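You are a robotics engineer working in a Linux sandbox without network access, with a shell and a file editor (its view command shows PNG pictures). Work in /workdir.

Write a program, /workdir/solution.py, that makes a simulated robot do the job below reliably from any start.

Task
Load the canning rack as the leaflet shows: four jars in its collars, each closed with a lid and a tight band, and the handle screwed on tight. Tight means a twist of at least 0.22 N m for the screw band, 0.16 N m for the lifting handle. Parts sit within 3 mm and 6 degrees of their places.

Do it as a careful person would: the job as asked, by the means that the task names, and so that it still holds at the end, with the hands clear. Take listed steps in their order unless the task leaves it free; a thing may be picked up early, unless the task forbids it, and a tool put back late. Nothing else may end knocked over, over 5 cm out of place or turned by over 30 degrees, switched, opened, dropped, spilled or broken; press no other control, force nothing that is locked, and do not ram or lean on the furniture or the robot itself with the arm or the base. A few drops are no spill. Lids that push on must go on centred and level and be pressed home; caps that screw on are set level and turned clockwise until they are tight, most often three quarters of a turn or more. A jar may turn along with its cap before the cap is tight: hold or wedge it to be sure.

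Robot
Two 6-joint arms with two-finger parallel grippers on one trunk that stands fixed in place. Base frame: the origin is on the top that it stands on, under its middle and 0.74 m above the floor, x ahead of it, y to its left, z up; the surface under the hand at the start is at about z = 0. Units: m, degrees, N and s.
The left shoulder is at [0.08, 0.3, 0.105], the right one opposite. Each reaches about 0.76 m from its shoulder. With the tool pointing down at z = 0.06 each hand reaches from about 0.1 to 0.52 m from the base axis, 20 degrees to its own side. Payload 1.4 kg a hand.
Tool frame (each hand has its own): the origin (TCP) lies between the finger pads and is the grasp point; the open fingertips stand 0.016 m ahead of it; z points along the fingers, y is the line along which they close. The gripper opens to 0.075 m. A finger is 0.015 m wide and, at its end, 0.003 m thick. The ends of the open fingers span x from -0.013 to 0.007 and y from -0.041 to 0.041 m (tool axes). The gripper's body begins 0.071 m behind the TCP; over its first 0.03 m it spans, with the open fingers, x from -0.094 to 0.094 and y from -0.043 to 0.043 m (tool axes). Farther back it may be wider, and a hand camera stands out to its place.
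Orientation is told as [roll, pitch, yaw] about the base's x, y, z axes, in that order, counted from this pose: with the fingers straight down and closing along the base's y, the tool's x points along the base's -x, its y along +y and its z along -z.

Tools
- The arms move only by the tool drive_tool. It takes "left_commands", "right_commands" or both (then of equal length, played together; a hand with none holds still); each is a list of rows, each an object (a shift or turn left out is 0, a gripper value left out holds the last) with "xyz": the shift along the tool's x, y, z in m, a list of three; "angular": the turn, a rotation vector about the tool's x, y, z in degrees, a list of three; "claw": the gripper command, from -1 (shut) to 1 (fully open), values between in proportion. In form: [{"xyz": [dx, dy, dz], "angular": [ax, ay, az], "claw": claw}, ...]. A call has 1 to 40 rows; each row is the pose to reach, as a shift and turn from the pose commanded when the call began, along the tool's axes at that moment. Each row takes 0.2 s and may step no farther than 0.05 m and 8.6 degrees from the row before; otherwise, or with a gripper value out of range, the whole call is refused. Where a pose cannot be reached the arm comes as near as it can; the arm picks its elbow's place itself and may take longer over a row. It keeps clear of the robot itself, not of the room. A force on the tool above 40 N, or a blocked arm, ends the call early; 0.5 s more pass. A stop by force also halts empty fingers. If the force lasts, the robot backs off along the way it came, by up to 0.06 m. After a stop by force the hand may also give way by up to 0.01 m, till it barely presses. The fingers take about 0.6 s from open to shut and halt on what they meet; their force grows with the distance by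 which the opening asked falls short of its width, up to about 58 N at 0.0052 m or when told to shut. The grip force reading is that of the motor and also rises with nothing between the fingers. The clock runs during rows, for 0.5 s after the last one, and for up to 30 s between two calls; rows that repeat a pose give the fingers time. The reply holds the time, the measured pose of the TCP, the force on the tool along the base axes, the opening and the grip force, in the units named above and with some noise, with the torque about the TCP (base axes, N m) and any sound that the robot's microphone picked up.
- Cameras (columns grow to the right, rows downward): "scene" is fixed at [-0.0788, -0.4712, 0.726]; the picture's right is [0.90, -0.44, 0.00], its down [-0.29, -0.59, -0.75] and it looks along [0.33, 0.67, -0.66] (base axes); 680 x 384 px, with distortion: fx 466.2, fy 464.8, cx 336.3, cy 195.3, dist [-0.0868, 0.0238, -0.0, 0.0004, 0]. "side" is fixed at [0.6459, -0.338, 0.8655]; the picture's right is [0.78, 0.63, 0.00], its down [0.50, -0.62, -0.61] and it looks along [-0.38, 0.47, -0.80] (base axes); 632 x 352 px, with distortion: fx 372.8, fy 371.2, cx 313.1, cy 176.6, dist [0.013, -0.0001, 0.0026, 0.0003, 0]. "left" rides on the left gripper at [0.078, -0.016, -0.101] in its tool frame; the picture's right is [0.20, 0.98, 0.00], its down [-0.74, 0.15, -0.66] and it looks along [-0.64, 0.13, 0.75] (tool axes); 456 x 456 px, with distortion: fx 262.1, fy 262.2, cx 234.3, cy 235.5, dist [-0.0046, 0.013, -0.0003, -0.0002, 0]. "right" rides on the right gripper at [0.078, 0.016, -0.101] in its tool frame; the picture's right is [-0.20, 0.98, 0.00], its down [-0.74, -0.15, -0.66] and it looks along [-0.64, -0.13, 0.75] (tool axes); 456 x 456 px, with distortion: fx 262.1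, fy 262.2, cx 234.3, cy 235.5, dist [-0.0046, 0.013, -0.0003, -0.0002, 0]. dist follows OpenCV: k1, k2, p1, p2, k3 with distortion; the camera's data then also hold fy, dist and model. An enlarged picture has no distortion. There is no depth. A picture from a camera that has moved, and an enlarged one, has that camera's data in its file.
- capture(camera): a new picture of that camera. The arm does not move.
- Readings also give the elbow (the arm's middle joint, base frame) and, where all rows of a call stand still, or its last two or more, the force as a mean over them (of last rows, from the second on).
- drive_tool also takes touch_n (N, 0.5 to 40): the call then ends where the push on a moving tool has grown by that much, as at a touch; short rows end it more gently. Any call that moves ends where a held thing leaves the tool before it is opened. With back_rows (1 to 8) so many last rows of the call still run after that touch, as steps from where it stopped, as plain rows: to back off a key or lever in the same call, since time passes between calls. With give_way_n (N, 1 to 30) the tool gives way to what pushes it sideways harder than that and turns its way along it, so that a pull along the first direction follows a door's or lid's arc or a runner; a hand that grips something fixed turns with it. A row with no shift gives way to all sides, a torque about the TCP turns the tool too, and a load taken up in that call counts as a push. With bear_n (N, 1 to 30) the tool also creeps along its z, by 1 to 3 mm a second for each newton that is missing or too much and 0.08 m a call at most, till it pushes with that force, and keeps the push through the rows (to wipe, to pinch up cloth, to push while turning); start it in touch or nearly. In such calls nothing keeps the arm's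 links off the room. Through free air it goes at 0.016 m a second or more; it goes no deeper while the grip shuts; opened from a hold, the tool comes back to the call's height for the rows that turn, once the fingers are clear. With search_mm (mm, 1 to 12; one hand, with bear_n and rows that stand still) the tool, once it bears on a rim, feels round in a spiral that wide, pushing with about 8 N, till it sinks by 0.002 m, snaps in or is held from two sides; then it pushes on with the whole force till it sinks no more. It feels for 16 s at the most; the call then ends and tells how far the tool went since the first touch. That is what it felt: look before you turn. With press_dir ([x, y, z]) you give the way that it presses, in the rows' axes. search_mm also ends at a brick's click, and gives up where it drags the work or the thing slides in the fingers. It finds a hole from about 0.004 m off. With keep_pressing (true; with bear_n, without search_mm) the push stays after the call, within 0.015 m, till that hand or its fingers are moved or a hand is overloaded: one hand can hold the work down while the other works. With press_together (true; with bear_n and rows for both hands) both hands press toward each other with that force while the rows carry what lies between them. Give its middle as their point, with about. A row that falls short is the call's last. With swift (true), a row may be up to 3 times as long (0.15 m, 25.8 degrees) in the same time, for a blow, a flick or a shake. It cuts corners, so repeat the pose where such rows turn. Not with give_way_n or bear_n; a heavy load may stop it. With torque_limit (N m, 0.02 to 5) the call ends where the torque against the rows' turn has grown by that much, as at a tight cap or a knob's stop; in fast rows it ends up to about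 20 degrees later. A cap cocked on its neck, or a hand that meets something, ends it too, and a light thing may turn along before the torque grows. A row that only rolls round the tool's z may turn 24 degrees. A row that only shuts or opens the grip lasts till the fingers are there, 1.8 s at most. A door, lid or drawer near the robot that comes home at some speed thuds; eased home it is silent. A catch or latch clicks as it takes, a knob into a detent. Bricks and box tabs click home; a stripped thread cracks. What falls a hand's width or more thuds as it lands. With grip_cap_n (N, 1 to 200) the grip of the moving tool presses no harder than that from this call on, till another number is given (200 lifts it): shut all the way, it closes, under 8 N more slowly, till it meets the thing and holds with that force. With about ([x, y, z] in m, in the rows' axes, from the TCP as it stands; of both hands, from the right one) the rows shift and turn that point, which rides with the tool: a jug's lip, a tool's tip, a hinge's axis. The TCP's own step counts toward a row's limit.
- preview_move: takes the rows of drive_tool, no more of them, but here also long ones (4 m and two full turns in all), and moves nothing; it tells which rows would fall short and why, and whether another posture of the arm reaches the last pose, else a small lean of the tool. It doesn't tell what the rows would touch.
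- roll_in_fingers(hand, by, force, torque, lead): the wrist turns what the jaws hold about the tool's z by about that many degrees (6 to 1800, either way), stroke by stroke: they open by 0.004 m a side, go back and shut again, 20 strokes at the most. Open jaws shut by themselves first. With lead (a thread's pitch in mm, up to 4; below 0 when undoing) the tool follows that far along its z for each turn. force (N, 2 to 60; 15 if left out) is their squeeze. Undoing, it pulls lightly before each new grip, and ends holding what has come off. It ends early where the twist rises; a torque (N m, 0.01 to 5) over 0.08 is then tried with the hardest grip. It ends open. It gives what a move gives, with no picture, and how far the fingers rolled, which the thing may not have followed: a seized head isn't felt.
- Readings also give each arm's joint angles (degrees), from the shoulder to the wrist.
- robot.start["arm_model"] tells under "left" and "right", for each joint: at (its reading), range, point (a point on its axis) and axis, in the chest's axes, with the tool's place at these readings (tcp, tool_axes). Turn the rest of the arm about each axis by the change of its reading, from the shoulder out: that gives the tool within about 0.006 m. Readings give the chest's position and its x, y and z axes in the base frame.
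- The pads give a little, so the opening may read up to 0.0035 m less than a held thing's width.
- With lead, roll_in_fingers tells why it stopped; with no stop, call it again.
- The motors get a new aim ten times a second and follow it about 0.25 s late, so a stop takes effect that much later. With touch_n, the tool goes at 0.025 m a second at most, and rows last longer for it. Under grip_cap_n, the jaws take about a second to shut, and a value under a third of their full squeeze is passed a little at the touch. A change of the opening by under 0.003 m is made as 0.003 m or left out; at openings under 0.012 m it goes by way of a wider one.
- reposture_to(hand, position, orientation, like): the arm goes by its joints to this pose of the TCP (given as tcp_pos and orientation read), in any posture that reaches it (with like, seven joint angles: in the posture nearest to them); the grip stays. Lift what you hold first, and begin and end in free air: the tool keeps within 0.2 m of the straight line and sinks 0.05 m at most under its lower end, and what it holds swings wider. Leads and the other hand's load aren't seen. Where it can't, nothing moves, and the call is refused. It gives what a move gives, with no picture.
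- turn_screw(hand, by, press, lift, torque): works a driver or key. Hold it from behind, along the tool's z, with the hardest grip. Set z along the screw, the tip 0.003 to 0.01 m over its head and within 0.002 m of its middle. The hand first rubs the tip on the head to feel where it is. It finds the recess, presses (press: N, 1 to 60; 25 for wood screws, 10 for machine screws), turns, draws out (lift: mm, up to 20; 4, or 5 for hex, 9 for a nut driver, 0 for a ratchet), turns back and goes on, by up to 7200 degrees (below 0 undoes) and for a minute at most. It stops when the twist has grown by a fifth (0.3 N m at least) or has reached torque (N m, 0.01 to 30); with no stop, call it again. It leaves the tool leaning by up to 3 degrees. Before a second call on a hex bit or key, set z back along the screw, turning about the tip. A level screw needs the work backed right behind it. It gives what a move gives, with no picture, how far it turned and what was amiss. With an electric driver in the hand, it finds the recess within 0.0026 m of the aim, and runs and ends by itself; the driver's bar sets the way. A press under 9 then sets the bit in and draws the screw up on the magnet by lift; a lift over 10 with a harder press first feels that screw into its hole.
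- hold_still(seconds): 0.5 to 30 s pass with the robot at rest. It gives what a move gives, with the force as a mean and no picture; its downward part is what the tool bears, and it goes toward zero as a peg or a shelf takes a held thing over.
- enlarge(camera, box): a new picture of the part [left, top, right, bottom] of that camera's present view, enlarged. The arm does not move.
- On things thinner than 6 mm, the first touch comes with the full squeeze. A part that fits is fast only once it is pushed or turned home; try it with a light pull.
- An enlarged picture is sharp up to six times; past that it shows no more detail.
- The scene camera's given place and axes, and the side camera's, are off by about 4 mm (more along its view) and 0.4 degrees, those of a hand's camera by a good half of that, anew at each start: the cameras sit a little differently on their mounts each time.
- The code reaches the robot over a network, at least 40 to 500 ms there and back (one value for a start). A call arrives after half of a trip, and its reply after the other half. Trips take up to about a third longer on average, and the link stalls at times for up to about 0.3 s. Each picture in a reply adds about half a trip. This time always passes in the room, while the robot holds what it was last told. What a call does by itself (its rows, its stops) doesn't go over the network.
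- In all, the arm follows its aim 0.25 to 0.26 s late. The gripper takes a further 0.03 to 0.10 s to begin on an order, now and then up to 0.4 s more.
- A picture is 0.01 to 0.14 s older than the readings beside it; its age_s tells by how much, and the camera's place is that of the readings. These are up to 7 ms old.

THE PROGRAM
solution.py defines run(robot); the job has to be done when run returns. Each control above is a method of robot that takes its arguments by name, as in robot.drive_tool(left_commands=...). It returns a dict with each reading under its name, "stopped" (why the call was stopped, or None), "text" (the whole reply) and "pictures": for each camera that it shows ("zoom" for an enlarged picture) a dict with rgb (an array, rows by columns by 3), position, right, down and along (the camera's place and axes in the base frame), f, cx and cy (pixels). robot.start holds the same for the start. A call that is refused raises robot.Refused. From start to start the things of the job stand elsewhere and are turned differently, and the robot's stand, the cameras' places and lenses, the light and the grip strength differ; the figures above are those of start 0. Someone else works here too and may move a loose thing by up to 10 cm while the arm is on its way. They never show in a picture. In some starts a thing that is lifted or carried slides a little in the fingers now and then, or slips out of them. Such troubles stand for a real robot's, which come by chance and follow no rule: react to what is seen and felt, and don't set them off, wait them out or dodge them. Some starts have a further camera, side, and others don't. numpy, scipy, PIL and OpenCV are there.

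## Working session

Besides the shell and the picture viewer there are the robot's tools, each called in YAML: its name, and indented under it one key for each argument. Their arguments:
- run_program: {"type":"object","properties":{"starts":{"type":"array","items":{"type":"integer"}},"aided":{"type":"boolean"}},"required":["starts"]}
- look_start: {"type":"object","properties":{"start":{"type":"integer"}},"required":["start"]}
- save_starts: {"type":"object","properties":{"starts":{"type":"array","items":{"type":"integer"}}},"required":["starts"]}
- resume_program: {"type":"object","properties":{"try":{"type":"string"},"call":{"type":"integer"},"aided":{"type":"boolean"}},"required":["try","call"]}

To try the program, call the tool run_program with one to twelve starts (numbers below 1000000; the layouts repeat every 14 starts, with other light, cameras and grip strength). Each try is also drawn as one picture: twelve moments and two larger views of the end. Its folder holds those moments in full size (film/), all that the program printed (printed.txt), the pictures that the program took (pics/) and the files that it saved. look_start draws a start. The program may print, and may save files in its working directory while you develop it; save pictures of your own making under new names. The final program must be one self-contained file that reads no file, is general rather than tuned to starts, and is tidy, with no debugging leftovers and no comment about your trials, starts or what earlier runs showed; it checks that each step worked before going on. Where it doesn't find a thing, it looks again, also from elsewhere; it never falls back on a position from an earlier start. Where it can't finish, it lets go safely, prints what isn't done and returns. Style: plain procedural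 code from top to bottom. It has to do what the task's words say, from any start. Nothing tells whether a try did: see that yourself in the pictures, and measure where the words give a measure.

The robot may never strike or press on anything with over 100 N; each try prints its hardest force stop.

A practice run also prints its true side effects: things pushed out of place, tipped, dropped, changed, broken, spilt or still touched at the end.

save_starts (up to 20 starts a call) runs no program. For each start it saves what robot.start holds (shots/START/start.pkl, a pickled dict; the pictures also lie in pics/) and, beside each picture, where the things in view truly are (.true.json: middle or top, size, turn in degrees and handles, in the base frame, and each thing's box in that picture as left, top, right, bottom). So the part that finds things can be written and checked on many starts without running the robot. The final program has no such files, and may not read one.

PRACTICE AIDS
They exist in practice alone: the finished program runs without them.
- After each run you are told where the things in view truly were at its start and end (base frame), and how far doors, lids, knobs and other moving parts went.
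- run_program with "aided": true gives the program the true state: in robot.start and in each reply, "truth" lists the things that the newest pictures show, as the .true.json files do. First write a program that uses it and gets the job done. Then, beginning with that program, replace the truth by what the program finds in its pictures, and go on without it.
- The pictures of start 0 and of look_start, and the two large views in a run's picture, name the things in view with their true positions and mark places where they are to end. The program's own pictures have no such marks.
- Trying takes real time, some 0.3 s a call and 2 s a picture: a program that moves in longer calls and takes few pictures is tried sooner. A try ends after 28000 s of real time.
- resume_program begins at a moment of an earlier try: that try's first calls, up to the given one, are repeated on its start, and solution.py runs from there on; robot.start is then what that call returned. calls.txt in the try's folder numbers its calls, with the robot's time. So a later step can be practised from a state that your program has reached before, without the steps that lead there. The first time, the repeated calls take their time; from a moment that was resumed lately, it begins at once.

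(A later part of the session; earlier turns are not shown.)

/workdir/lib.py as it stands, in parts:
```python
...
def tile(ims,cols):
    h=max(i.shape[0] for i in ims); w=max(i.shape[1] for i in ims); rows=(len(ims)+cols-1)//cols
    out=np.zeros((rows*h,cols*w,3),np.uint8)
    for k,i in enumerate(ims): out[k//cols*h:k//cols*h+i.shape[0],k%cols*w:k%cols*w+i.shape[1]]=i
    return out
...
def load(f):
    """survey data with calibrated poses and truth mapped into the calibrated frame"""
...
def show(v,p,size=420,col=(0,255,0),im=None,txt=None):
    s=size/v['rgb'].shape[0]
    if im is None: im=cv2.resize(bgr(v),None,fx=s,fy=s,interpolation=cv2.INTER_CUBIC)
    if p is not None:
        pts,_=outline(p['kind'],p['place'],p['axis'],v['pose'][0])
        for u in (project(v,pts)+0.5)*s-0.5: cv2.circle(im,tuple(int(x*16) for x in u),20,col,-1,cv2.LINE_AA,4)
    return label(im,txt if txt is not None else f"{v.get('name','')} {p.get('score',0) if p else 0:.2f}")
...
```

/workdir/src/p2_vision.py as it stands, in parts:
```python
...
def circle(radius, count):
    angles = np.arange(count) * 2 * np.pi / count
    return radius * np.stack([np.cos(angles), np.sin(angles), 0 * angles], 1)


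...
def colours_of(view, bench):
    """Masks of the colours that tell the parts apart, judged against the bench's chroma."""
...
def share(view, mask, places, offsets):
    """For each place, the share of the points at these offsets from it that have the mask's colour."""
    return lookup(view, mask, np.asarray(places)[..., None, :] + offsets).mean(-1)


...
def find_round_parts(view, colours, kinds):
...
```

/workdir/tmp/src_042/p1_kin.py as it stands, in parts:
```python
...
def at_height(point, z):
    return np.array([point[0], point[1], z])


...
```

```bash
cd /workdir && grep -nE "errand|STOP|pick_up|put_in_slot|let_slip|find_rack_again|SEARCH|Error|set_aside|hand_over|meeting|screwed|CKPT|upturned" runs/044_start38/log.txt | cut -c1-210 | head -150
```

```text
12:[ 206  474.3] CKPT 206 ['collar', 'collar', 'collar', 'collar']
13:[ 206  474.3] errand jar [188.8 -67.8   0. ] r [188.8 -67.8  45. ] q [ 58.  12. 111.  61.   2.  14.] lean 0 slot 1 cpu 6.6
15:[ 212  498.2]   fit upturned jar@[186.4 -72.5   0. ] sc 0.34 err [-2.5 -3.9  0. ] tilt 0 yaw -49.0 moved [-2.  -2.3  0. ]
16:[ 219  512.5] pick_up True r [189.9 -67.3 133.8] q [57.  9. 93. 81.  1. 14.] lean 0 F [-0.6, -0.6, -3.0] M [0.05, -0.02, 0.01] w 0.0554 g 23.0
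28:[ 234  535.9] put_in_slot True
29:[ 234  535.9] CKPT 234 ['collar', 'jar', 'collar', 'collar']
30:[ 234  535.9] errand jar [173.1  44.5   0. ] r [173.1  44.5  45. ] q [ 78.  25.  93.  65.   1. -73.] lean 0 slot 0 cpu 3.8
32:[ 239  550.6]   fit upturned jar@[174.7  43.4   0. ] sc 0.33 err [ 1.8 -2.   0. ] tilt 0 yaw 127.0 moved [ 2.  -0.1  0. ]
33:[ 245  563.9] pick_up True r [171.   39.8 133.3] q [ 78.  22.  76.  85.   1. -73.] lean 0 F [0.3, 0.3, -2.7] M [0.0, -0.03, 0.01] w 0.0555 g 22.0
45:[ 260  589.5] put_in_slot True
46:[ 260  589.5] CKPT 260 ['jar', 'jar', 'collar', 'collar']
47:[ 260  589.5] errand jar [ 213.1 -772.6    0. ] r [ 212.2 -772.5   44.9] q [-79.  49.  56.  76.  -7. 106.] lean 10 slot 3 cpu 2.2
49:[ 265  606.1]   fit upturned jar@[ 213.5 -772.2    0. ] sc 0.33 err [2.6 1.4 0. ] tilt 0 yaw 83.0 moved [-0.2 -0.1  0. ]
50:[ 272  620.8] pick_up True r [ 187.3 -709.4  133.5] q [-81.  31.  65.  85.  -7. 105.] lean 10 F [1.6, -3.9, -0.1] M [0.04, -0.03, -0.01] w 0.0553 g 22.0
62:[ 284  644.2] put_in_slot True
63:[ 284  644.2] CKPT 284 ['jar', 'jar', 'collar', 'jar']
64:[ 284  644.2] errand jar [ 453.8 -108.7    0. ] r [ 453.8 -108.7   45. ] q [ 31.  40.  68.  74.   2. -89.] lean 0 slot 2 cpu 1.2
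66:[ 289  658.3]   fit upturned jar@[ 453.1 -112.1    0. ] sc 0.34 err [-0.8 -3.5  0. ] tilt 0 yaw -121.0 moved [ 0.8 -3.1  0. ]
67:[ 294  670.3] pick_up True r [ 390.2 -139.7  130.5] q [ 32.  23.  77.  84.   2. -89.] lean 0 F [-0.4, -1.5, -2.9] M [-0.02, -0.04, 0.03] w 0.0554 g 22.8
79:[ 307  692.7] put_in_slot True
80:[ 307  692.7] CKPT 307 ['jar', 'jar', 'jar', 'jar']
81:[ 307  692.7] errand lid [355.9 -72.3  24. ] r [355.9 -72.3  36.5] q [ 42.  33.  83.  68.   2. -43.] lean 0 slot 0 cpu 5.7
84:[ 312  708.0]   fit upturned lid@[350.7 -65.2  24. ] sc 0.48 err [ 52.7 -80.6  -0. ] tilt 0 yaw -112.0 moved [0.9 0.1 0. ]
85:[ 312  708.0]   fit upturned lid@[348.5 -69.   29.7] sc 0.56 err [ 50.6 -84.4   5.7] tilt 0 yaw -112.0 moved [-1.3 -3.6  5.7]
86:[ 322  728.1] pick_up False r [344.5 -71.2 117. ] q [ 43.  30.  68.  85.   2. -42.] lean 0 F [2.2, 2.5, 0.2] M [0.01, -0.04, -0.01] w 0.0659 g 0.0
87:[ 322  728.1] CKPT 322 ['jar', 'jar', 'jar', 'jar']
88:[ 322  728.1] errand lid [294.8  17.1  24. ] r [294.8  17.1  36.5] q [ 59.  33.  83.  67.   2. -74.] lean 0 slot 3 cpu 6.0
91:[ 327  744.8]   fit upturned lid@[297.1  14.2  24. ] sc 0.41 err [-0.8 -1.2 -0. ] tilt 0 yaw -112.0 moved [0.5 0.7 0. ]
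92:[ 327  744.8]   fit upturned lid@[297.5  13.6  25.5] sc 0.51 err [-0.4 -1.8  1.5] tilt 0 yaw -112.0 moved [0.9 0.  1.5]
93:[ 331  754.0] pick_up True r [296.8  12.2 116.8] q [ 58.  31.  68.  85.   2. -74.] lean 0 F [-1.6, -0.2, -1.1] M [-0.01, -0.01, 0.03] w 0.0459 g 12.1
105:[ 347  779.8] put_in_slot True
106:[ 347  779.8] CKPT 347 ['jar', 'jar', 'jar', 'lid']
107:[ 347  779.8] errand lid [ 294.8 -651.4   24. ] r [ 294.8 -651.4   36.5] q [ -49.   33.   82.   68.    2. -104.] lean 0 slot 1 cpu 3.8
110:[ 352  793.7]   fit upturned lid@[ 292.2 -651.3   24. ] sc 0.46 err [ 0.3  0.3 -0. ] tilt 0 yaw -95.0 moved [ 0.3 -0.9  0. ]
111:[ 352  793.7]   fit upturned lid@[ 292.2 -651.3   24.1] sc 0.46 err [0.3 0.3 0.1] tilt 0 yaw -95.0 moved [ 0.3 -0.9  0.1]
112:[ 357  804.4] pick_up True r [ 288.2 -644.9  117.5] q [ -49.   30.   68.   85.    2. -104.] lean 0 F [3.1, -4.7, 2.0] M [0.01, 0.01, 0.04] w 0.0459 g 7.8
124:[ 373  830.1] put_in_slot True
125:[ 373  830.1] CKPT 373 ['jar', 'lid', 'jar', 'lid']
126:[ 373  830.1] errand lid [325.5  94.5  24. ] r [325.5  94.5  36.5] q [  61.   47.   59.   77.    2. -107.] lean 0 slot 2 cpu 3.2
129:[ 378  844.9]   fit upturned lid@[328.6  92.1  24. ] sc 0.29 err [-0.3 -1.3 -0. ] tilt 0 yaw -112.0 moved [0.9 0.8 0. ]
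130:[ 378  844.9]   fit upturned lid@[329.4  91.5  25.9] sc 0.44 err [ 0.5 -1.9  1.9] tilt 0 yaw -112.0 moved [1.7 0.2 1.9]
131:[ 384  857.5] pick_up True r [296.9  43.2 117. ] q [  60.   31.   68.   85.    1. -107.] lean 0 F [2.4, 4.6, 1.3] M [-0.02, 0.0, 0.05] w 0.0455 g 16.0
143:[ 397  880.7] put_in_slot True
144:[ 397  880.7] CKPT 397 ['jar', 'lid', 'lid', 'lid']
145:[ 397  880.7] errand upturned lid [121.5 144.4   0. ] r [121.5 144.4  16. ] q [ 76.  40.  76.  67.   1. 107.] lean 0 slot 0 cpu 1.8
146:[ 402  893.6]   fit upturned lid@[116.4 147.8   0. ] sc 0.76 err [-2.5 -0.6  0. ] tilt 180 yaw 133.0 moved [-2.3  1.2  0. ]
147:[ 402  893.6]   fit upturned lid@[116.7 147.5  -0.7] sc 0.79 err [-2.2 -0.9 -0.7] tilt 180 yaw 133.0 moved [-1.9  0.9 -0.7]
150:[ 406  904.0] pick_up True r [112.8 119.3 116.9] q [ 76.  31.  66.  85.   1. 107.] lean 0 F [-0.1, 5.9, 2.1] M [0.04, -0.02, -0.02] w 0.0452 g 15.1
151:[ 406  904.0]   meeting ('r [297.1 -91.  260.3] q [ 12. -26. 134.  -4. -61.  22.] lean 85', 'l [305.  -71.6 257. ] q [-39.   1. 131. -56.  66.  47.] lean 95') cpu 0.9
153:[ 418  934.0] hand_over True l [307.6 -73.8 258. ] q [-39.   2. 130. -57.  66.  46.] lean 95 F [-0.2, 0.1, 0.2] M [0.01, 0.01, -0.02] w 0.0456 g 15.4
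154:[ 418  934.0] CKPT 418 ['jar', 'lid', 'lid', 'lid']
155:[ 418  934.0] set_aside
159:[ 431  962.6] CKPT 431 ['jar', 'lid', 'lid', 'lid']
160:[ 431  962.6] errand lid [148.9  -0.9  -0. ] r [148.9  -0.9  16. ] q [ 73.  23. 102.  58.   1.   0.] lean 0 slot 0 cpu 1.6
163:[ 437  981.3]   fit upturned lid@[146.3 -11.1  24. ] sc 0.34 err [ -5.6 -11.5  24. ] tilt 0 yaw -153.0 moved [-0.7 -2.7  0. ]
164:[ 437  981.3]   fit upturned lid@[146.1 -11.4  24.7] sc 0.35 err [ -5.8 -11.8  24.7] tilt 0 yaw -153.0 moved [-0.9 -3.   0.7]
165:[ 446  999.7] pick_up False r [146.4  -7.  118.4] q [72. 18. 85. 80.  2. -0.] lean 0 F [-0.8, -1.0, -1.3] M [0.03, 0.0, -0.04] w 0.0658 g 0.2
166:[ 446  999.7] CKPT 446 ['jar', 'lid', 'lid', 'lid']
167:[ 446  999.7] errand lid [145.9  -9.7  24. ] r [145.9  -9.7  36.5] q [ 73.  20. 102.  61.   1.  -0.] lean 0 slot 0 cpu 1.8
170:[ 451 1011.1]   fit upturned lid@[144.  -13.4  24. ] sc 0.34 err [ -7.9 -13.8  24. ] tilt 0 yaw -153.0 moved [-2.1 -3.6  0. ]
171:[ 451 1011.1]   fit upturned lid@[147.5  -8.8  17.9] sc 0.36 err [-4.4 -9.2 17.9] tilt 0 yaw -153.0 moved [ 1.3  1.  -6.1]
172:[ 457 1024.9] pick_up False r [148.3  -9.3 118.4] q [72. 18. 86. 80.  1. -0.] lean 0 F [-0.1, -0.1, -1.1] M [0.02, 0.0, 0.0] w 0.0657 g 0.1
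173:[ 457 1024.9] CKPT 457 ['jar', 'lid', 'lid', 'lid']
174:[ 457 1024.9] errand lid [147.6 -10.4  24. ] r [147.6 -10.4  36.5] q [ 68.  19. 103.  61.   1.  28.] lean 0 slot 0 cpu 1.8
177:[ 462 1037.3]   fit upturned lid@[154.3   2.1  -0. ] sc 0.28 err [ 2.4  1.7 -0. ] tilt 0 yaw -153.0 moved [1.9 2.8 0. ]
178:[ 462 1037.3]   fit upturned lid@[148.7  -2.    4. ] sc 0.32 err [-3.3 -2.4  4. ] tilt 0 yaw -153.0 moved [-3.8 -1.4  4. ]
180:[ 473 1059.1] pick_up False r [154.8  12.  103.7] q [68. 17. 90. 72.  1. 27.] lean 5 F [-0.5, -1.3, -0.7] M [0.03, 0.01, -0.01] w 0.0666 g 0.1
181:[ 473 1059.1] CKPT 473 ['jar', 'lid', 'lid', 'lid']
182:[ 473 1059.1] errand lid [154.1  -1.8  -0. ] r [154.1  -1.8  16. ] q [ 75.  22. 104.  57.   1. -28.] lean 0 slot 0 cpu 1.7
185:[ 478 1071.3]   fit upturned lid@[155.  -14.8  24. ] sc 0.32 err [  2.1 -13.2  24. ] tilt 0 yaw -152.0 moved [ 1.9 -3.2  0. ]
186:[ 478 1071.3]   fit upturned lid@[153.8 -10.   16.8] sc 0.37 err [ 0.9 -8.4 16.8] tilt 0 yaw -152.0 moved [ 0.8  1.6 -7.2]
187:[ 488 1091.7] pick_up False r [154.6  -9.5 117.4] q [ 75.  16.  88.  79.   1. -29.] lean 0 F [0.3, 0.1, -1.1] M [-0.03, 0.0, 0.0] w 0.0659 g 0.0
188:[ 488 1091.7] CKPT 488 ['jar', 'lid', 'lid', 'lid']
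189:[ 488 1091.7] errand lid [154.3 -12.9  24. ] r [154.3 -12.9  36.5] q [ 75.  18. 104.  61.   1. -28.] lean 0 slot 0 cpu 1.9
192:[ 493 1103.1]   fit upturned lid@[154.1 -16.9  24. ] sc 0.35 err [  1.2 -15.3  24. ] tilt 0 yaw -152.0 moved [-0.3 -3.6  0. ]
193:[ 493 1103.1]   fit upturned lid@[155.  -11.4  17.8] sc 0.38 err [ 2.1 -9.8 17.8] tilt 0 yaw -152.0 moved [ 0.6  1.9 -6.2]
194:[ 501 1120.0] pick_up False r [155.  -10.5 116.5] q [ 75.  16.  88.  78.   2. -28.] lean 0 F [-0.1, 0.3, -0.8] M [-0.02, -0.02, -0.03] w 0.0662 g 0.1
195:[ 501 1120.0] CKPT 501 ['jar', 'lid', 'lid', 'lid']
196:[ 501 1120.0] errand lid [154.  -12.5  24. ] r [154.  -12.5  36.5] q [ 63.  11. 114.  59.   1.  88.] lean 0 slot 0 cpu 1.8
199:[ 506 1134.8]   fit upturned lid@[152.6  -1.9  -0. ] sc 0.42 err [-0.3 -0.3 -0. ] tilt 0 yaw -152.0 moved [-1.4  1.2  0. ]
200:[ 506 1134.8]   fit upturned lid@[152.1  -1.6   0.9] sc 0.40 err [-0.8 -0.   0.9] tilt 0 yaw -152.0 moved [-1.9  1.5  0.9]
202:[ 512 1144.2] pick_up False r [152.3   6.3 107.8] q [ 64.   8. 100.  72.   0.  90.] lean 3 F [0.6, -0.1, -1.7] M [0.02, -0.08, 0.02] w 0.0672 g 0.0
203:[ 512 1144.2] CKPT 512 ['jar', 'lid', 'lid', 'lid']
204:[ 512 1144.2] errand lid [153.1  -2.8  -0. ] r [153.1  -2.8  16. ] q [ 68.  22. 104.  57.   1.  28.] lean 0 slot 0 cpu 2.3
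207:[ 517 1157.3]   fit upturned lid@[142.9  -8.9  24. ] sc 0.29 err [-10.1  -7.3  24. ] tilt 0 yaw -152.0 moved [-2.4 -2.8  0. ]
208:[ 517 1157.3]   fit upturned lid@[140.   -9.4  29.3] sc 0.47 err [-13.   -7.8  29.3] tilt 0 yaw -152.0 moved [-5.3 -3.3  5.3]
209:[ 524 1173.5] pick_up False r [145.7  -5.8 117.1] q [69. 17. 87. 79.  2. 29.] lean 0 F [0.2, 0.1, -2.2] M [0.02, -0.02, 0.01] w 0.066 g 0.0
210:[ 524 1173.5] CKPT 524 ['jar', 'lid', 'lid', 'lid']
211:[ 524 1173.5] errand lid [152.8  -2.4  -0. ] r [152.8  -2.4  16. ] q [ 64.  14. 114.  55.   1.  88.] lean 0 slot 0 cpu 1.9
214:[ 529 1185.6]   fit upturned lid@[145.7   5.7  24. ] sc 0.25 err [-7.3  7.3 24. ] tilt 0 yaw -152.0 moved [-1.3  3.2  0. ]
215:[ 529 1185.6]   fit upturned lid@[140.9   6.   28.9] sc 0.40 err [-12.    7.6  28.9] tilt 0 yaw -152.0 moved [-6.   3.5  4.9]
216:[ 537 1203.3] pick_up False r [140.7   7.4 117.1] q [66. 10. 96. 77.  1. 91.] lean 0 F [-0.7, -1.1, -1.5] M [0.04, 0.0, -0.04] w 0.0658 g 0.2
217:[ 537 1203.3] CKPT 537 ['jar', 'lid', 'lid', 'lid']
218:[ 537 1203.3] errand lid [153.1  -3.1  -0. ] r [155.8  -2.7  17.1] q [ 61.  25. 102.  62.  -6.  53.] lean 10 slot 0 cpu 1.8
221:[ 542 1215.3]   fit upturned lid@[145.5  -1.2  24. ] sc 0.30 err [-7.4  0.4 24. ] tilt 0 yaw -152.0 moved [-1.4  1.3  0. ]
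222:[ 542 1215.3]   fit upturned lid@[140.9  -1.6  31.7] sc 0.48 err [-12.1  -0.   31.7] tilt 0 yaw -152.0 moved [-6.   0.8  7.7]
224:[ 552 1235.7] pick_up False r [148.3   0.2 118.2] q [62. 20. 86. 84. -7. 54.] lean 10 F [-0.9, -2.0, -0.8] M [0.02, -0.01, -0.05] w 0.0657 g 0.2
225:[ 552 1235.7] CKPT 552 ['jar', 'lid', 'lid', 'lid']
226:[ 552 1235.7] errand lid [145.7  -3.3  24. ] r [147.5  -3.   36.3] q [ 62.  23. 100.  66.  -6.  53.] lean 10 slot 0 cpu 2.0
229:[ 557 1247.2]   fit upturned lid@[149.3  -3.   -0. ] sc 0.29 err [-3.6 -1.4 -0. ] tilt 0 yaw -152.0 moved [-1.6  1.4  0. ]
230:[ 557 1247.2]   fit upturned lid@[149.  -3.   1.] sc 0.29 err [-3.9 -1.4  1. ] tilt 0 yaw -152.0 moved [-1.9  1.4  1. ]
233:[ 566 1264.0]      STOP {} stopped in row 7 (right hand): the held thing left the tool; the commanded pose is now the measured one
234:[ 566 1264.0]   let_slip r [165.3   0.6  99.3] q [62. 20. 88. 79. -2. 51.] lean 5 F [-0.7, -0.1, -0.1] M [-0.04, -0.04, -0.06] w 0.0316 g 0.1
235:[ 569 1269.2] pick_up False r [141.5 -66.4 169.7] q [ 69.  -8. 101.  75.   1.  -0.] lean 15 F [1.6, 1.3, 0.4] M [0.05, 0.04, 0.06] w 0.075 g 0.1
236:[ 569 1269.2] CKPT 569 ['jar', 'lid', 'lid', 'lid']
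237:[ 569 1269.2] errand lid [161.3 -15.   24. ] r [161.3 -15.   36.5] q [  77.    8.  117.   58.    1. -104.] lean 0 slot 0 cpu 2.1
238:[ 571 1278.2] pick_up False r [162.1 -14.9 119.3] q [  77.    4.  102.   77.    1. -104.] lean 0 F [0.3, -1.3, 0.8] M [-0.03, -0.01, -0.01] w 0.075 g 0.0
239:[ 571 1278.2] CKPT 571 ['jar', 'lid', 'lid', 'lid']
240:[ 571 1278.2] errand lid [177.8  -2.1  24. ] r [177.8  -2.1  36.5] q [68. 24. 97. 63.  1.  0.] lean 0 slot 0 cpu 1.9
241:[ 573 1286.6] pick_up False r [176.8  -2.  117.5] q [68. 21. 81. 81.  1.  0.] lean 0 F [-1.8, -3.9, -2.2] M [0.01, -0.02, 0.03] w 0.075 g 0.1
242:[ 573 1286.6] CKPT 573 ['jar', 'lid', 'lid', 'lid']
243:[ 573 1286.6] errand lid [166.   -7.5  24. ] r [166.   -7.5  36.5] q [ 76.  17. 106.  60.   1. -57.] lean 0 slot 0 cpu 1.8
246:[ 578 1299.2]   fit upturned lid@[175.7  -9.7  24. ] sc 0.28 err [  5.8 -12.1  24. ] tilt 0 yaw -157.0 moved [ 1.6 -2.6  0. ]
247:[ 578 1299.2]   fit upturned lid@[173.9  -6.4  18.9] sc 0.32 err [ 4.  -8.8 18.9] tilt 0 yaw -157.0 moved [-0.2  0.7 -5.1]
248:[ 586 1315.7] pick_up False r [174.2  -6.6 117.4] q [ 74.  14.  90.  78.   1. -59.] lean 0 F [-0.7, -3.1, -0.8] M [0.06, 0.0, 0.02] w 0.0657 g 0.0
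249:[ 586 1315.7] CKPT 586 ['jar', 'lid', 'lid', 'lid']
250:[ 586 1315.7] errand lid [175.3  -8.4  24. ] r [175.3  -8.4  36.5] q [ 71.  21. 100.  62.   1. -28.] lean 0 slot 0 cpu 2.1
253:[ 591 1328.0]   fit upturned lid@[169.4   2.6  -0. ] sc 0.40 err [-0.6  0.2 -0. ] tilt 0 yaw -157.0 moved [-1.   1.9  0. ]
254:[ 591 1328.0]   fit upturned lid@[169.6  -1.1   3.9] sc 0.34 err [-0.3 -3.5  3.9] tilt 0 yaw -157.0 moved [-0.8 -1.8  3.9]
257:[ 602 1350.5] pick_up False r [167.4  22.3  98.9] q [ 74.  26.  79.  79.   2. -25.] lean 1 F [-0.6, -4.4, -1.6] M [0.05, 0.02, -0.01] w 0.0655 g 0.1
258:[ 602 1350.5] CKPT 602 ['jar', 'lid', 'lid', 'lid']
259:[ 602 1350.5] errand lid [167.9  -6.1  24. ] r [167.9  -6.1  36.5] q [ 65.  21. 100.  62.   1.  28.] lean 0 slot 0 cpu 1.9
262:[ 607 1363.3]   fit upturned lid@[168.2   2.4  -0. ] sc 0.41 err [-0.7  0.  -0. ] tilt 0 yaw -158.0 moved [-1.3  1.3  0. ]
263:[ 607 1363.3]   fit upturned lid@[167.9   2.2   0.6] sc 0.43 err [-1.  -0.2  0.6] tilt 0 yaw -158.0 moved [-1.6  1.   0.6]
266:[ 618 1386.5] pick_up False r [173.7  19.9  98.9] q [66. 25. 80. 78.  2. 29.] lean 1 F [-0.3, -1.1, -1.8] M [0.0, -0.03, -0.02] w 0.0666 g 0.0
267:[ 618 1386.5] CKPT 618 ['jar', 'lid', 'lid', 'lid']
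268:[ 618 1386.5] errand lid [169.4  -1.4  -0. ] r [169.4  -1.4  16. ] q [ 69.  24. 100.  58.   1.   0.] lean 0 slot 0 cpu 1.8
271:[ 623 1397.6]   fit upturned lid@[164.3 -11.5  24. ] sc 0.34 err [ -6.6 -11.9  24. ] tilt 0 yaw -156.0 moved [-0.5 -2.7  0. ]
272:[ 623 1397.6]   fit upturned lid@[165.9  -6.8  18.3] sc 0.36 err [-5.  -7.2 18.3] tilt 0 yaw -156.0 moved [ 1.1  2.  -5.7]
273:[ 632 1416.8] pick_up False r [165.8  -7.4 117.5] q [69. 19. 84. 80.  2.  0.] lean 0 F [-0.2, -0.5, -1.1] M [0.01, 0.0, 0.01] w 0.0662 g 0.1
274:[ 632 1416.8] CKPT 632 ['jar', 'lid', 'lid', 'lid']
275:[ 632 1416.8] errand lid [165.1 -10.   24. ] r [166.9  -9.8  36.3] q [ 58.  23. 100.  66.  -6.  53.] lean 10 slot 0 cpu 2.0
278:[ 637 1429.6]   fit upturned lid@[161.4  -1.2  24. ] sc 0.28 err [-9.5 -1.6 24. ] tilt 0 yaw -156.0 moved [-2.2  1.2  0. ]
279:[ 637 1429.6]   fit upturned lid@[157.4   0.2  29.6] sc 0.48 err [-13.5  -0.1  29.6] tilt 0 yaw -156.0 moved [-6.2  2.6  5.6]
280:[ 645 1446.1] pick_up False r [165.9   1.3 117.7] q [59. 22. 83. 85. -6. 54.] lean 10 F [-1.4, -2.3, -1.3] M [0.04, -0.02, -0.04] w 0.0657 g 0.2
281:[ 645 1446.1] CKPT 645 ['jar', 'lid', 'lid', 'lid']
282:[ 645 1446.1] errand lid [334.7 -60.3  24. ] r [334.7 -60.3  36.5] q [41. 34. 81. 68.  2.  1.] lean 0 slot 0 cpu 1.7
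285:[ 650 1457.6]   fit upturned lid@[347.7 -64.   24. ] sc 0.47 err [ 35.7 165.6 -42. ] tilt 0 yaw 137.0 moved [ 2.3 -1.   0. ]
286:[ 650 1457.6]   fit upturned lid@[342.9 -65.2  30.2] sc 0.61 err [ 31.  164.4 -35.8] tilt 0 yaw 137.0 moved [-2.4 -2.2  6.2]
287:[ 661 1479.1] pick_up False r [336.  -70.1 116.4] q [39. 32. 67. 85.  2. -1.] lean 0 F [2.8, 2.5, 0.5] M [0.04, -0.01, 0.02] w 0.0663 g 0.0
288:[ 661 1479.1] CKPT 661 ['jar', 'lid', 'lid', 'lid']
289:[ 661 1479.1] errand lid [346.4 -62.1  24. ] r [346.4 -62.1  36.5] q [35. 33. 83. 67.  2. 44.] lean 0 slot 0 cpu 1.8
290:[ 663 1485.3] pick_up False r [341.2 -66.  118. ] q [35. 31. 68. 85.  2. 44.] lean 0 F [-1.7, -0.5, -1.0] M [0.01, 0.02, 0.02] w 0.075 g 0.1
291:[ 663 1485.3] CKPT 663 ['jar', 'lid', 'lid', 'lid']
292:[ 663 1485.3] errand lid [170.  -3.  -0.] r [170.  -3.  16.] q [ 75.  19. 107.  56.   1. -57.] lean 0 slot 0 cpu 2.1
295:[ 668 1500.8]   fit upturned lid@[177.1 -12.5  24. ] sc 0.32 err [  6.2 -12.9  24. ] tilt 0 yaw -156.0 moved [ 2.8 -3.4  0. ]
296:[ 668 1500.8]   fit upturned lid@[177.5 -13.   25.4] sc 0.34 err [  6.6 -13.4  25.4] tilt 0 yaw -156.0 moved [ 3.2 -3.9  1.4]
297:[ 677 1519.7] pick_up False r [174.4  -7.  116.9] q [ 74.  15.  90.  78.   1. -58.] lean 0 F [-0.3, -1.1, -1.3] M [0.02, 0.01, 0.0] w 0.066 g 0.1
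298:[ 677 1519.7] CKPT 677 ['jar', 'lid', 'lid', 'lid']
299:[ 677 1519.7] errand lid [175.2 -10.   24. ] r [175.2 -10.   36.5] q [ 59.  13. 111.  59.   2.  88.] lean 0 slot 0 cpu 1.8
```

```bash
cd /workdir && sed -n '156,202p' runs/044_start38/log.txt | cut -c1-170; awk '$2>=462 && $2<=474' runs/044_start38/all.txt | cut -c1-260; awk '$2>=402 && $2<=406' runs/044_start38/all.txt | cut -c1-260
```

```text
[ 421  946.8]   lower to l [149.1   2.9   9. ] q [-74.  22. 104.  53.   1.  -1.] lean 0
[ 426  955.2]     settle left 1.3
[ 428  958.5]   left 8.8 l [148.9   2.3  17.8] q [-74.  22. 103.  54.   1.  -1.] lean 0 F [0.8, -1.9, 0.5] M [0.05, 0.02, -0.03] w 0.0456 g 15.5
[ 431  962.6] CKPT 431 ['jar', 'lid', 'lid', 'lid']
[ 431  962.6] errand lid [148.9  -0.9  -0. ] r [148.9  -0.9  16. ] q [ 73.  23. 102.  58.   1.   0.] lean 0 slot 0 cpu 1.6
[ 437  981.3]   fit lid@[143.6 -11.7  24. ] sc 0.32 err [ -8.3 -12.1  24. ] tilt 0 yaw -153.0 moved [-3.3 -3.2  0. ]
[ 437  981.3]   fit lid@[146.8  -7.9  17. ] sc 0.50 err [-5.2 -8.3 17. ] tilt 0 yaw -153.0 moved [-0.2  0.5 -7. ]
[ 437  981.3]   fit upturned lid@[146.3 -11.1  24. ] sc 0.34 err [ -5.6 -11.5  24. ] tilt 0 yaw -153.0 moved [-0.7 -2.7  0. ]
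[ 437  981.3]   fit upturned lid@[146.1 -11.4  24.7] sc 0.35 err [ -5.8 -11.8  24.7] tilt 0 yaw -153.0 moved [-0.9 -3.   0.7]
[ 446  999.7] pick_up False r [146.4  -7.  118.4] q [72. 18. 85. 80.  2. -0.] lean 0 F [-0.8, -1.0, -1.3] M [0.03, 0.0, -0.04] w 0.0658 g 0.2
[ 446  999.7] CKPT 446 ['jar', 'lid', 'lid', 'lid']
[ 446  999.7] errand lid [145.9  -9.7  24. ] r [145.9  -9.7  36.5] q [ 73.  20. 102.  61.   1.  -0.] lean 0 slot 0 cpu 1.8
[ 451 1011.1]   fit lid@[146.7 -12.7  24. ] sc 0.24 err [ -5.3 -13.1  24. ] tilt 0 yaw -153.0 moved [ 0.5 -2.8  0. ]
[ 451 1011.1]   fit lid@[147.4  -9.4  17.9] sc 0.33 err [-4.6 -9.8 17.9] tilt 0 yaw -153.0 moved [ 1.2  0.5 -6.1]
[ 451 1011.1]   fit upturned lid@[144.  -13.4  24. ] sc 0.34 err [ -7.9 -13.8  24. ] tilt 0 yaw -153.0 moved [-2.1 -3.6  0. ]
[ 451 1011.1]   fit upturned lid@[147.5  -8.8  17.9] sc 0.36 err [-4.4 -9.2 17.9] tilt 0 yaw -153.0 moved [ 1.3  1.  -6.1]
[ 457 1024.9] pick_up False r [148.3  -9.3 118.4] q [72. 18. 86. 80.  1. -0.] lean 0 F [-0.1, -0.1, -1.1] M [0.02, 0.0, 0.0] w 0.0657 g 0.1
[ 457 1024.9] CKPT 457 ['jar', 'lid', 'lid', 'lid']
[ 457 1024.9] errand lid [147.6 -10.4  24. ] r [147.6 -10.4  36.5] q [ 68.  19. 103.  61.   1.  28.] lean 0 slot 0 cpu 1.8
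[ 462 1037.3]   fit lid@[151.2  -0.8  -0. ] sc 0.73 err [-0.7 -1.2 -0. ] tilt 0 yaw -153.0 moved [-1.2 -0.1  0. ]
[ 462 1037.3]   fit lid@[151.7  -0.5  -0.9] sc 0.79 err [-0.3 -0.9 -0.9] tilt 0 yaw -153.0 moved [-0.8  0.2 -0.9]
[ 462 1037.3]   fit upturned lid@[154.3   2.1  -0. ] sc 0.28 err [ 2.4  1.7 -0. ] tilt 0 yaw -153.0 moved [1.9 2.8 0. ]
[ 462 1037.3]   fit upturned lid@[148.7  -2.    4. ] sc 0.32 err [-3.3 -2.4  4. ] tilt 0 yaw -153.0 moved [-3.8 -1.4  4. ]
[ 466 1044.2]   settle left 4.3
[ 473 1059.1] pick_up False r [154.8  12.  103.7] q [68. 17. 90. 72.  1. 27.] lean 5 F [-0.5, -1.3, -0.7] M [0.03, 0.01, -0.01] w 0.0666 g 0.1
[ 473 1059.1] CKPT 473 ['jar', 'lid', 'lid', 'lid']
[ 473 1059.1] errand lid [154.1  -1.8  -0. ] r [154.1  -1.8  16. ] q [ 75.  22. 104.  57.   1. -28.] lean 0 slot 0 cpu 1.7
[ 478 1071.3]   fit lid@[155.2 -13.7  24. ] sc 0.29 err [  2.3 -12.1  24. ] tilt 0 yaw -152.0 moved [ 2.2 -2.1  0. ]
[ 478 1071.3]   fit lid@[153.6 -10.6  16.9] sc 0.45 err [ 0.7 -9.  16.9] tilt 0 yaw -152.0 moved [ 0.6  1.  -7.1]
[ 478 1071.3]   fit upturned lid@[155.  -14.8  24. ] sc 0.32 err [  2.1 -13.2  24. ] tilt 0 yaw -152.0 moved [ 1.9 -3.2  0. ]
[ 478 1071.3]   fit upturned lid@[153.8 -10.   16.8] sc 0.37 err [ 0.9 -8.4 16.8] tilt 0 yaw -152.0 moved [ 0.8  1.6 -7.2]
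[ 488 1091.7] pick_up False r [154.6  -9.5 117.4] q [ 75.  16.  88.  79.   1. -29.] lean 0 F [0.3, 0.1, -1.1] M [-0.03, 0.0, 0.0] w 0.0659 g 0.0
[ 488 1091.7] CKPT 488 ['jar', 'lid', 'lid', 'lid']
[ 488 1091.7] errand lid [154.3 -12.9  24. ] r [154.3 -12.9  36.5] q [ 75.  18. 104.  61.   1. -28.] lean 0 slot 0 cpu 1.9
[ 493 1103.1]   fit lid@[156.4 -16.1  24. ] sc 0.31 err [  3.5 -14.5  24. ] tilt 0 yaw -152.0 moved [ 2.  -2.7  0. ]
[ 493 1103.1]   fit lid@[154.6 -11.5  17.9] sc 0.38 err [ 1.7 -9.9 17.9] tilt 0 yaw -152.0 moved [ 0.2  1.8 -6.1]
[ 493 1103.1]   fit upturned lid@[154.1 -16.9  24. ] sc 0.35 err [  1.2 -15.3  24. ] tilt 0 yaw -152.0 moved [-0.3 -3.6  0. ]
[ 493 1103.1]   fit upturned lid@[155.  -11.4  17.8] sc 0.38 err [ 2.1 -9.8 17.8] tilt 0 yaw -152.0 moved [ 0.6  1.9 -6.2]
[ 501 1120.0] pick_up False r [155.  -10.5 116.5] q [ 75.  16.  88.  78.   2. -28.] lean 0 F [-0.1, 0.3, -0.8] M [-0.02, -0.02, -0.03] w 0.0662 g 0.1
[ 501 1120.0] CKPT 501 ['jar', 'lid', 'lid', 'lid']
[ 501 1120.0] errand lid [154.  -12.5  24. ] r [154.  -12.5  36.5] q [ 63.  11. 114.  59.   1.  88.] lean 0 slot 0 cpu 1.8
[ 506 1134.8]   fit lid@[151.9  -1.3  -0. ] sc 0.70 err [-1.   0.3 -0. ] tilt 0 yaw -152.0 moved [-2.1  1.8  0. ]
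[ 506 1134.8]   fit lid@[152.4  -1.7  -0.9] sc 0.77 err [-0.5 -0.1 -0.9] tilt 0 yaw -152.0 moved [-1.6  1.4 -0.9]
[ 506 1134.8]   fit upturned lid@[152.6  -1.9  -0. ] sc 0.42 err [-0.3 -0.3 -0. ] tilt 0 yaw -152.0 moved [-1.4  1.2  0. ]
[ 506 1134.8]   fit upturned lid@[152.1  -1.6   0.9] sc 0.40 err [-0.8 -0.   0.9] tilt 0 yaw -152.0 moved [-1.9  1.5  0.9]
[ 510 1141.6]   settle left 5.0
[ 512 1144.2] pick_up False r [152.3   6.3 107.8] q [ 64.   8. 100.  72.   0.  90.] lean 3 F [0.6, -0.1, -1.7] M [0.02, -0.08, 0.02] w 0.0672 g 0.0
[ 463 1039.9] r 2 [-1.1  1.9  5.5] -> [150.3  -2.8  13.7] [-3.0, 2.3, 40.1] F [0.5, 2.1, 24.2] M [-0.37, -0.64, 0.0] w 0.0654 {} 
[ 464 1041.5] r 2 [-2.6  1.1  4. ] -> [151.1  -4.3  12.4] [-3.2, 2.8, 40.0] F [1.4, 3.6, 29.8] M [-0.46, -0.76, 0.06] w 0.0654 {} 
[ 465 1042.9] r 2 [-3.   2.7  2.6] -> [149.8  -4.5  10.3] [-3.2, 3.0, 40.1] F [0.0, 1.8, 29.2] M [-0.44, -0.74, 0.0] w 0.0654 {} 
[ 466 1044.2] r 2 [-4.   1.9  0.6] -> [150.2  -4.5  10.2] [-3.1, 2.7, 40.0] F [0.3, 3.2, 30.6] M [-0.6, -0.67, -0.05] w 0.0655 {} 
[ 467 1046.0] r 3 [-3.6  2.  -2.1] -> [149.9  -2.5  11.8] [-3.1, 2.8, 40.1] F [0.1, -1.1, 28.3] M [-0.15, -0.53, -0.07] w 0.0655 {'touch_n': 6} 
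[ 468 1047.5] r 2 [-2.6  0.4 -0.5] -> [150.5  -3.1  12.7] [-2.9, 2.5, 40.0] F [-0.8, 1.1, 29.4] M [-0.55, -0.68, -0.06] w 0.0655 {} 
[ 469 1048.8] r 2 [-2.6  1.3  0.3] -> [151.1  -1.5  12.6] [-2.9, 2.5, 40.0] F [-0.6, -0.4, 29.4] M [-0.24, -0.64, -0.2] w 0.0655 {} 
[ 470 1055.1] r 2 [0. 0. 0.] -> [151.6  -2.6  13.7] [-2.9, 2.7, 40.9] F [1.9, -3.7, 28.3] M [0.27, -0.24, -0.15] w 0.0504 {'grip_cap_n': 12} 
[ 471 1056.7] r 2 [0. 0. 0.] -> [149.    1.7  13.5] [-1.9, 2.3, 40.3] F [-1.9, 0.5, 29.1] M [-0.55, -0.65, -0.09] w 0.0663 {} 
[ 472 1059.1] r 7 [   3.    -4.6 -104.2] -> [154.8  12.  103.7] [-0.1, -2.0, 41.0] F [-0.5, -1.3, -0.7] M [0.03, 0.01, -0.01] w 0.0666 {} 
[ 474 1065.9] r 10 [  8.1 -11.4 -16.9] -> [155.   -1.3 118.9] [0.0, 3.3, 103.3] F [-1.0, -1.7, -1.4] M [0.04, 0.0, -0.03] w 0.075 {} 
[ 403  896.1] r 2 [ 0.9 -0.9  1. ] -> [117.  147.   30.2] [-2.6, -2.3, -30.7] F [0.5, 2.3, -0.4] M [0.01, 0.02, 0.03] w 0.0657 {} 
[ 404  898.3] r 3 [ 1.4  1.1 17.9] -> [116.2 147.5  15.5] [-2.1, -2.2, -30.5] F [0.7, 1.0, 1.5] M [-0.08, 0.06, 0.0] w 0.0657 {'touch_n': 6} 
[ 405  901.2] r 2 [0. 0. 0.] -> [116.5 148.3  16. ] [-1.9, -2.0, -30.8] F [-0.2, -2.3, 0.7] M [0.03, 0.02, -0.02] w 0.0452 {'grip_cap_n': 12} 
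[ 406  904.0] r 8 [ -16.6  -30.9 -100.1] -> [112.8 119.3 116.9] [-1.9, -2.0, -30.8] F [-0.1, 5.9, 2.1] M [0.04, -0.02, -0.02] w 0.0452 {} 
```

```bash
cd /workdir && sed -n '300,600p' runs/044_start38/log.txt | grep -E "errand|STOP|pick_up|put_in_slot|let_slip|find_rack_again|SEARCH|Error|set_aside|hand_over|meeting|screwed" | cut -c1-150 | head -90
```

```text
[ 690 1550.5]      STOP {'grip_cap_n': 12} stopped in row 1 (right hand): the force on the tool passed its limit at 40 N (the readings are from after 
[ 693 1554.7] pick_up False r [168.3  -2.7 114.2] q [61. 11. 95. 78.  2. 89.] lean 1 F [0.4, 0.0, -2.2] M [0.01, -0.05, 0.01] w 0.0657 g 0.1
[ 693 1554.7] errand lid [169.3  -1.4  -0. ] r [169.3  -1.4  16. ] q [ 77.  15. 113.  55.   1. -88.] lean 0 slot 0 cpu 1.9
[ 704 1584.9] pick_up False r [176.9  -4.6 116.7] q [ 75.  10.  95.  78.   2. -89.] lean 0 F [-0.3, -2.3, -1.5] M [0.05, -0.01, -0.01] w 0.066 g 0.1
[ 704 1584.9] errand lid [180.3  -6.7  24. ] r [180.3  -6.7  36.5] q [ 75.  13. 110.  59.   1. -88.] lean 0 slot 0 cpu 2.0
[ 718 1614.1] pick_up False r [183.8  -8.  117.5] q [ 74.  10.  95.  78.   2. -89.] lean 0 F [0.2, 0.9, -0.8] M [0.0, -0.02, 0.03] w 0.0659 g 0.2
[ 718 1614.1] errand lid [180.6  -6.6  24. ] r [180.6  -6.6  36.5] q [67. 23. 97. 63.  1.  0.] lean 0 slot 0 cpu 1.9
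[ 734 1650.5] pick_up False r [172.2  17.1  98.3] q [70. 26. 78. 80.  2.  3.] lean 2 F [0.0, -1.0, -2.0] M [0.0, -0.05, 0.02] w 0.0662 g 0.2
[ 734 1650.5] errand lid [164.5  -6.3  24. ] r [164.5  -6.3  36.5] q [ 76.  17. 106.  60.   1. -57.] lean 0 slot 0 cpu 2.1
[ 750 1684.8] pick_up False r [177.6   7.2 105.1] q [ 75.  14.  93.  72.   2. -59.] lean 4 F [-0.8, -2.3, -1.5] M [0.05, 0.01, -0.06] w 0.0664 g 0.0
[ 750 1684.8] errand lid [171.6  -1.2  -0. ] r [173.9  -2.4  17.1] q [ 55.  18. 112.  55.  -8.  83.] lean 10 slot 0 cpu 2.6
[ 760 1712.6] pick_up True r [178.   -4.2 118.3] q [54. 12. 95. 77. -8. 82.] lean 10 F [-0.8, -0.1, -0.5] M [0.03, -0.01, 0.01] w 0.0458 g 15.1
[ 774 1735.3] put_in_slot True
[ 774 1735.3] errand band [  82.8 -120.2    0. ] r [  82.8 -120.2   16.5] q [ 75.  -5. 135.  53.   1.  25.] lean 0 slot 1 cpu 5.0
[ 784 1760.2] pick_up True r [  83.3 -117.8  117.1] q [ 75. -10. 116.  78.   2.  25.] lean 0 F [-0.7, -2.1, -2.7] M [0.03, -0.01, 0.02] w 0.0517 g 23.
[ 799 1783.0] put_in_slot True
[ 847 1898.8]   screwed down
[ 847 1898.8] errand band [348.7 -59.1   0. ] r [348.7 -59.1  16.5] q [ 45.  32.  88.  63.   2. -58.] lean 0 slot 3 cpu 2.9
[ 856 1919.1] pick_up True r [349.8 -61.5 116.3] q [ 45.  30.  69.  84.   2. -58.] lean 0 F [1.4, 1.6, 0.7] M [-0.05, -0.02, -0.01] w 0.0532 g 22.6
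[ 856 1919.1]   meeting ('r [298.2 -86.7 259.9] q [ 13. -25. 133.  -4. -60.  22.] lean 85', 'l [305.  -71.6 257. ] q [-39.   1. 131. -56.  66.  47.] l
[ 869 1950.4] hand_over True l [303.1 -76.8 258.1] q [-40.   1. 130. -56.  65.  47.] lean 95 F [0.4, -1.1, -0.4] M [-0.03, -0.03, 0.0] w 0.0533 g 21.8
[ 869 1950.4] set_aside
[ 882 1979.7] errand band [147.1   1.4   0. ] r [148.9   1.1  17. ] q [ 75.  14. 113.  57.  -9. -94.] lean 10 slot 0 cpu 3.7
[ 894 2015.4] pick_up True r [158.4  -1.4 117.3] q [ 73.  10.  95.  80.  -9. -96.] lean 10 F [-0.7, -0.8, -1.0] M [0.04, -0.01, -0.01] w 0.053 g 21.8
[ 908 2039.2] put_in_slot True
[ 955 2151.7]   screwed down
[ 955 2151.7] errand band [ 438.6 -308.5    0. ] r [ 438.6 -308.5   16.5] q [ -7.  26.  98.  59.   2. 107.] lean 0 slot 3 cpu 1.9
[ 964 2177.2] pick_up True r [ 439.2 -312.   116.3] q [ -8.  23.  80.  81.   2. 106.] lean 0 F [1.3, -0.3, -0.7] M [0.02, -0.04, -0.06] w 0.053 g 22.2
[ 979 2203.6] put_in_slot True
[1029 2320.3]   screwed down
[1029 2320.3] errand band [ 524.1 -587.2    0. ] r [ 518.6 -587.2   17.4] q [-34.  53.  53.  53. -13. -30.] lean 28 slot None cpu 0.6
[1039 2342.0] pick_up True r [ 494.4 -581.   114.8] q [-34.  49.  38.  72. -13. -31.] lean 28 F [-4.3, 3.3, -2.3] M [-0.06, -0.03, -0.04] w 0.0517 g 2
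[1039 2342.0] set_aside
[1049 2361.4] errand band [ 178.3 -571.     0. ] r [ 178.3 -571.    16.5] q [-65.  20. 107.  57.   2.   2.] lean 0 slot 2 cpu 1.1
[1058 2380.7] pick_up True r [ 177.7 -571.9  117. ] q [-65.  15.  89.  79.   2.   2.] lean 0 F [-0.9, 0.8, -1.9] M [-0.05, -0.01, 0.01] w 0.0517 g 22.
[1072 2403.2] put_in_slot True
[1121 2519.5]   screwed down
[1136 2549.0]   pick_up True r [ 233.8 -700.9  113.6] q [-64.  39.  53.  83.  -6. -47.] lean 12 F [2.8, -3.9, 1.4] M [0.03, 0.01, -0.04] w 0.009 g 30.
[1136 2549.0]   set_aside
    if not pick_up(world, arm, handles[0], grips[arm["hand"]][1]):
  File "solution.py", line 1532, in pick_up
```

```bash
cd /workdir && cat > t90.py <<'EOF'
from lib import *
w,D=pickle.load(open('runs/043_start38/ckpt/206.pkl','rb'))
ims=[]
for f in sorted(glob.glob('runs/044_start38/views/*_note.pkl')):
    n=f.split('/')[-1][:4]
    if not 305<int(n)<530: continue
    v=pickle.load(open(f,'rb')); v['rgb']=v['rgb'].astype(np.float32)
    c=colours_of(v,w['chroma'][v['hand']])
    P=find_round_parts(v,c,['lid'])
    im=show(v,None,480,txt=n)
    print(n,[((p['place']*1000).round().tolist(),round(p['score'],2),round(share(v,c['wood'],at_height(p['place'],0.003),circle(0.038,24)),2),round(share(v,c['grey'],at_height(p['place'],0.003),circle(0.038,24)),2)) for p in P])
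    ims.append(im)
cv2.imwrite('tmp/a.png',tile([ims[k] for k in (0,2,7,8,9,10,11,12)],4))
EOF
python3 t90.py | sed 's/np.float64//g'
```

```text
0309 [([351.0, -53.0, -0.0], (0.46), (1.0), (0.0)), ([350.0, -65.0, 24.0], (0.57), (0.88), (0.0))]
0322 [([349.0, -64.0, 24.0], (0.53), (0.96), (0.0))]
0324 [([297.0, 14.0, 24.0], (0.77), (0.67), (0.33))]
0349 [([292.0, -650.0, 24.0], (0.73), (0.62), (0.38))]
0375 [([328.0, 91.0, 24.0], (0.78), (0.62), (0.29))]
0399 []
0431 [([149.0, -1.0, -0.0], (0.65), (1.0), (0.0)), ([144.0, 7.0, 24.0], (0.53), (1.0), (0.0))]
0434 [([152.0, -1.0, -0.0], (0.71), (1.0), (0.0)), ([147.0, -8.0, 24.0], (0.62), (1.0), (0.0))]
0446 [([151.0, -1.0, -0.0], (0.66), (1.0), (0.0)), ([146.0, -10.0, 24.0], (0.58), (1.0), (0.0))]
0448 [([151.0, -1.0, -0.0], (0.7), (1.0), (0.0)), ([146.0, -10.0, 24.0], (0.66), (1.0), (0.0))]
0457 [([152.0, -1.0, -0.0], (0.7), (1.0), (0.0)), ([148.0, -10.0, 24.0], (0.6), (1.0), (0.0))]
0459 [([152.0, -1.0, -0.0], (0.66), (1.0), (0.0)), ([143.0, -6.0, 24.0], (0.56), (1.0), (0.0))]
0473 [([154.0, -2.0, -0.0], (0.69), (1.0), (0.0)), ([146.0, -6.0, 24.0], (0.54), (1.0), (0.0))]
0475 [([153.0, -3.0, -0.0], (0.67), (1.0), (0.0)), ([153.0, -12.0, 24.0], (0.65), (1.0), (0.0))]
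0488 [([154.0, -3.0, -0.0], (0.7), (1.0), (0.0)), ([154.0, -13.0, 24.0], (0.62), (1.0), (0.0))]
0490 [([154.0, -3.0, -0.0], (0.64), (1.0), (0.0)), ([154.0, -13.0, 24.0], (0.67), (1.0), (0.0))]
0501 [([154.0, -2.0, -0.0], (0.66), (1.0), (0.0)), ([154.0, -12.0, 24.0], (0.64), (1.0), (0.0))]
0503 [([154.0, -3.0, -0.0], (0.72), (1.0), (0.0)), ([147.0, 1.0, 24.0], (0.6), (1.0), (0.0)), ([82.0, -100.0, 24.0], (0.51), (0.71), (0.0))]
0512 [([153.0, -3.0, -0.0], (0.76), (1.0), (0.0)), ([145.0, 4.0, 24.0], (0.6), (1.0), (0.0))]
0514 [([153.0, -1.0, -0.0], (0.62), (1.0), (0.0)), ([145.0, -6.0, 24.0], (0.61), (1.0), (0.0))]
0524 [([153.0, -2.0, -0.0], (0.69), (1.0), (0.0)), ([144.0, -8.0, 24.0], (0.57), (1.0), (0.0))]
0526 [([154.0, -3.0, -0.0], (0.72), (1.0), (0.0)), ([147.0, 3.0, 24.0], (0.63), (1.0), (0.0))]
```

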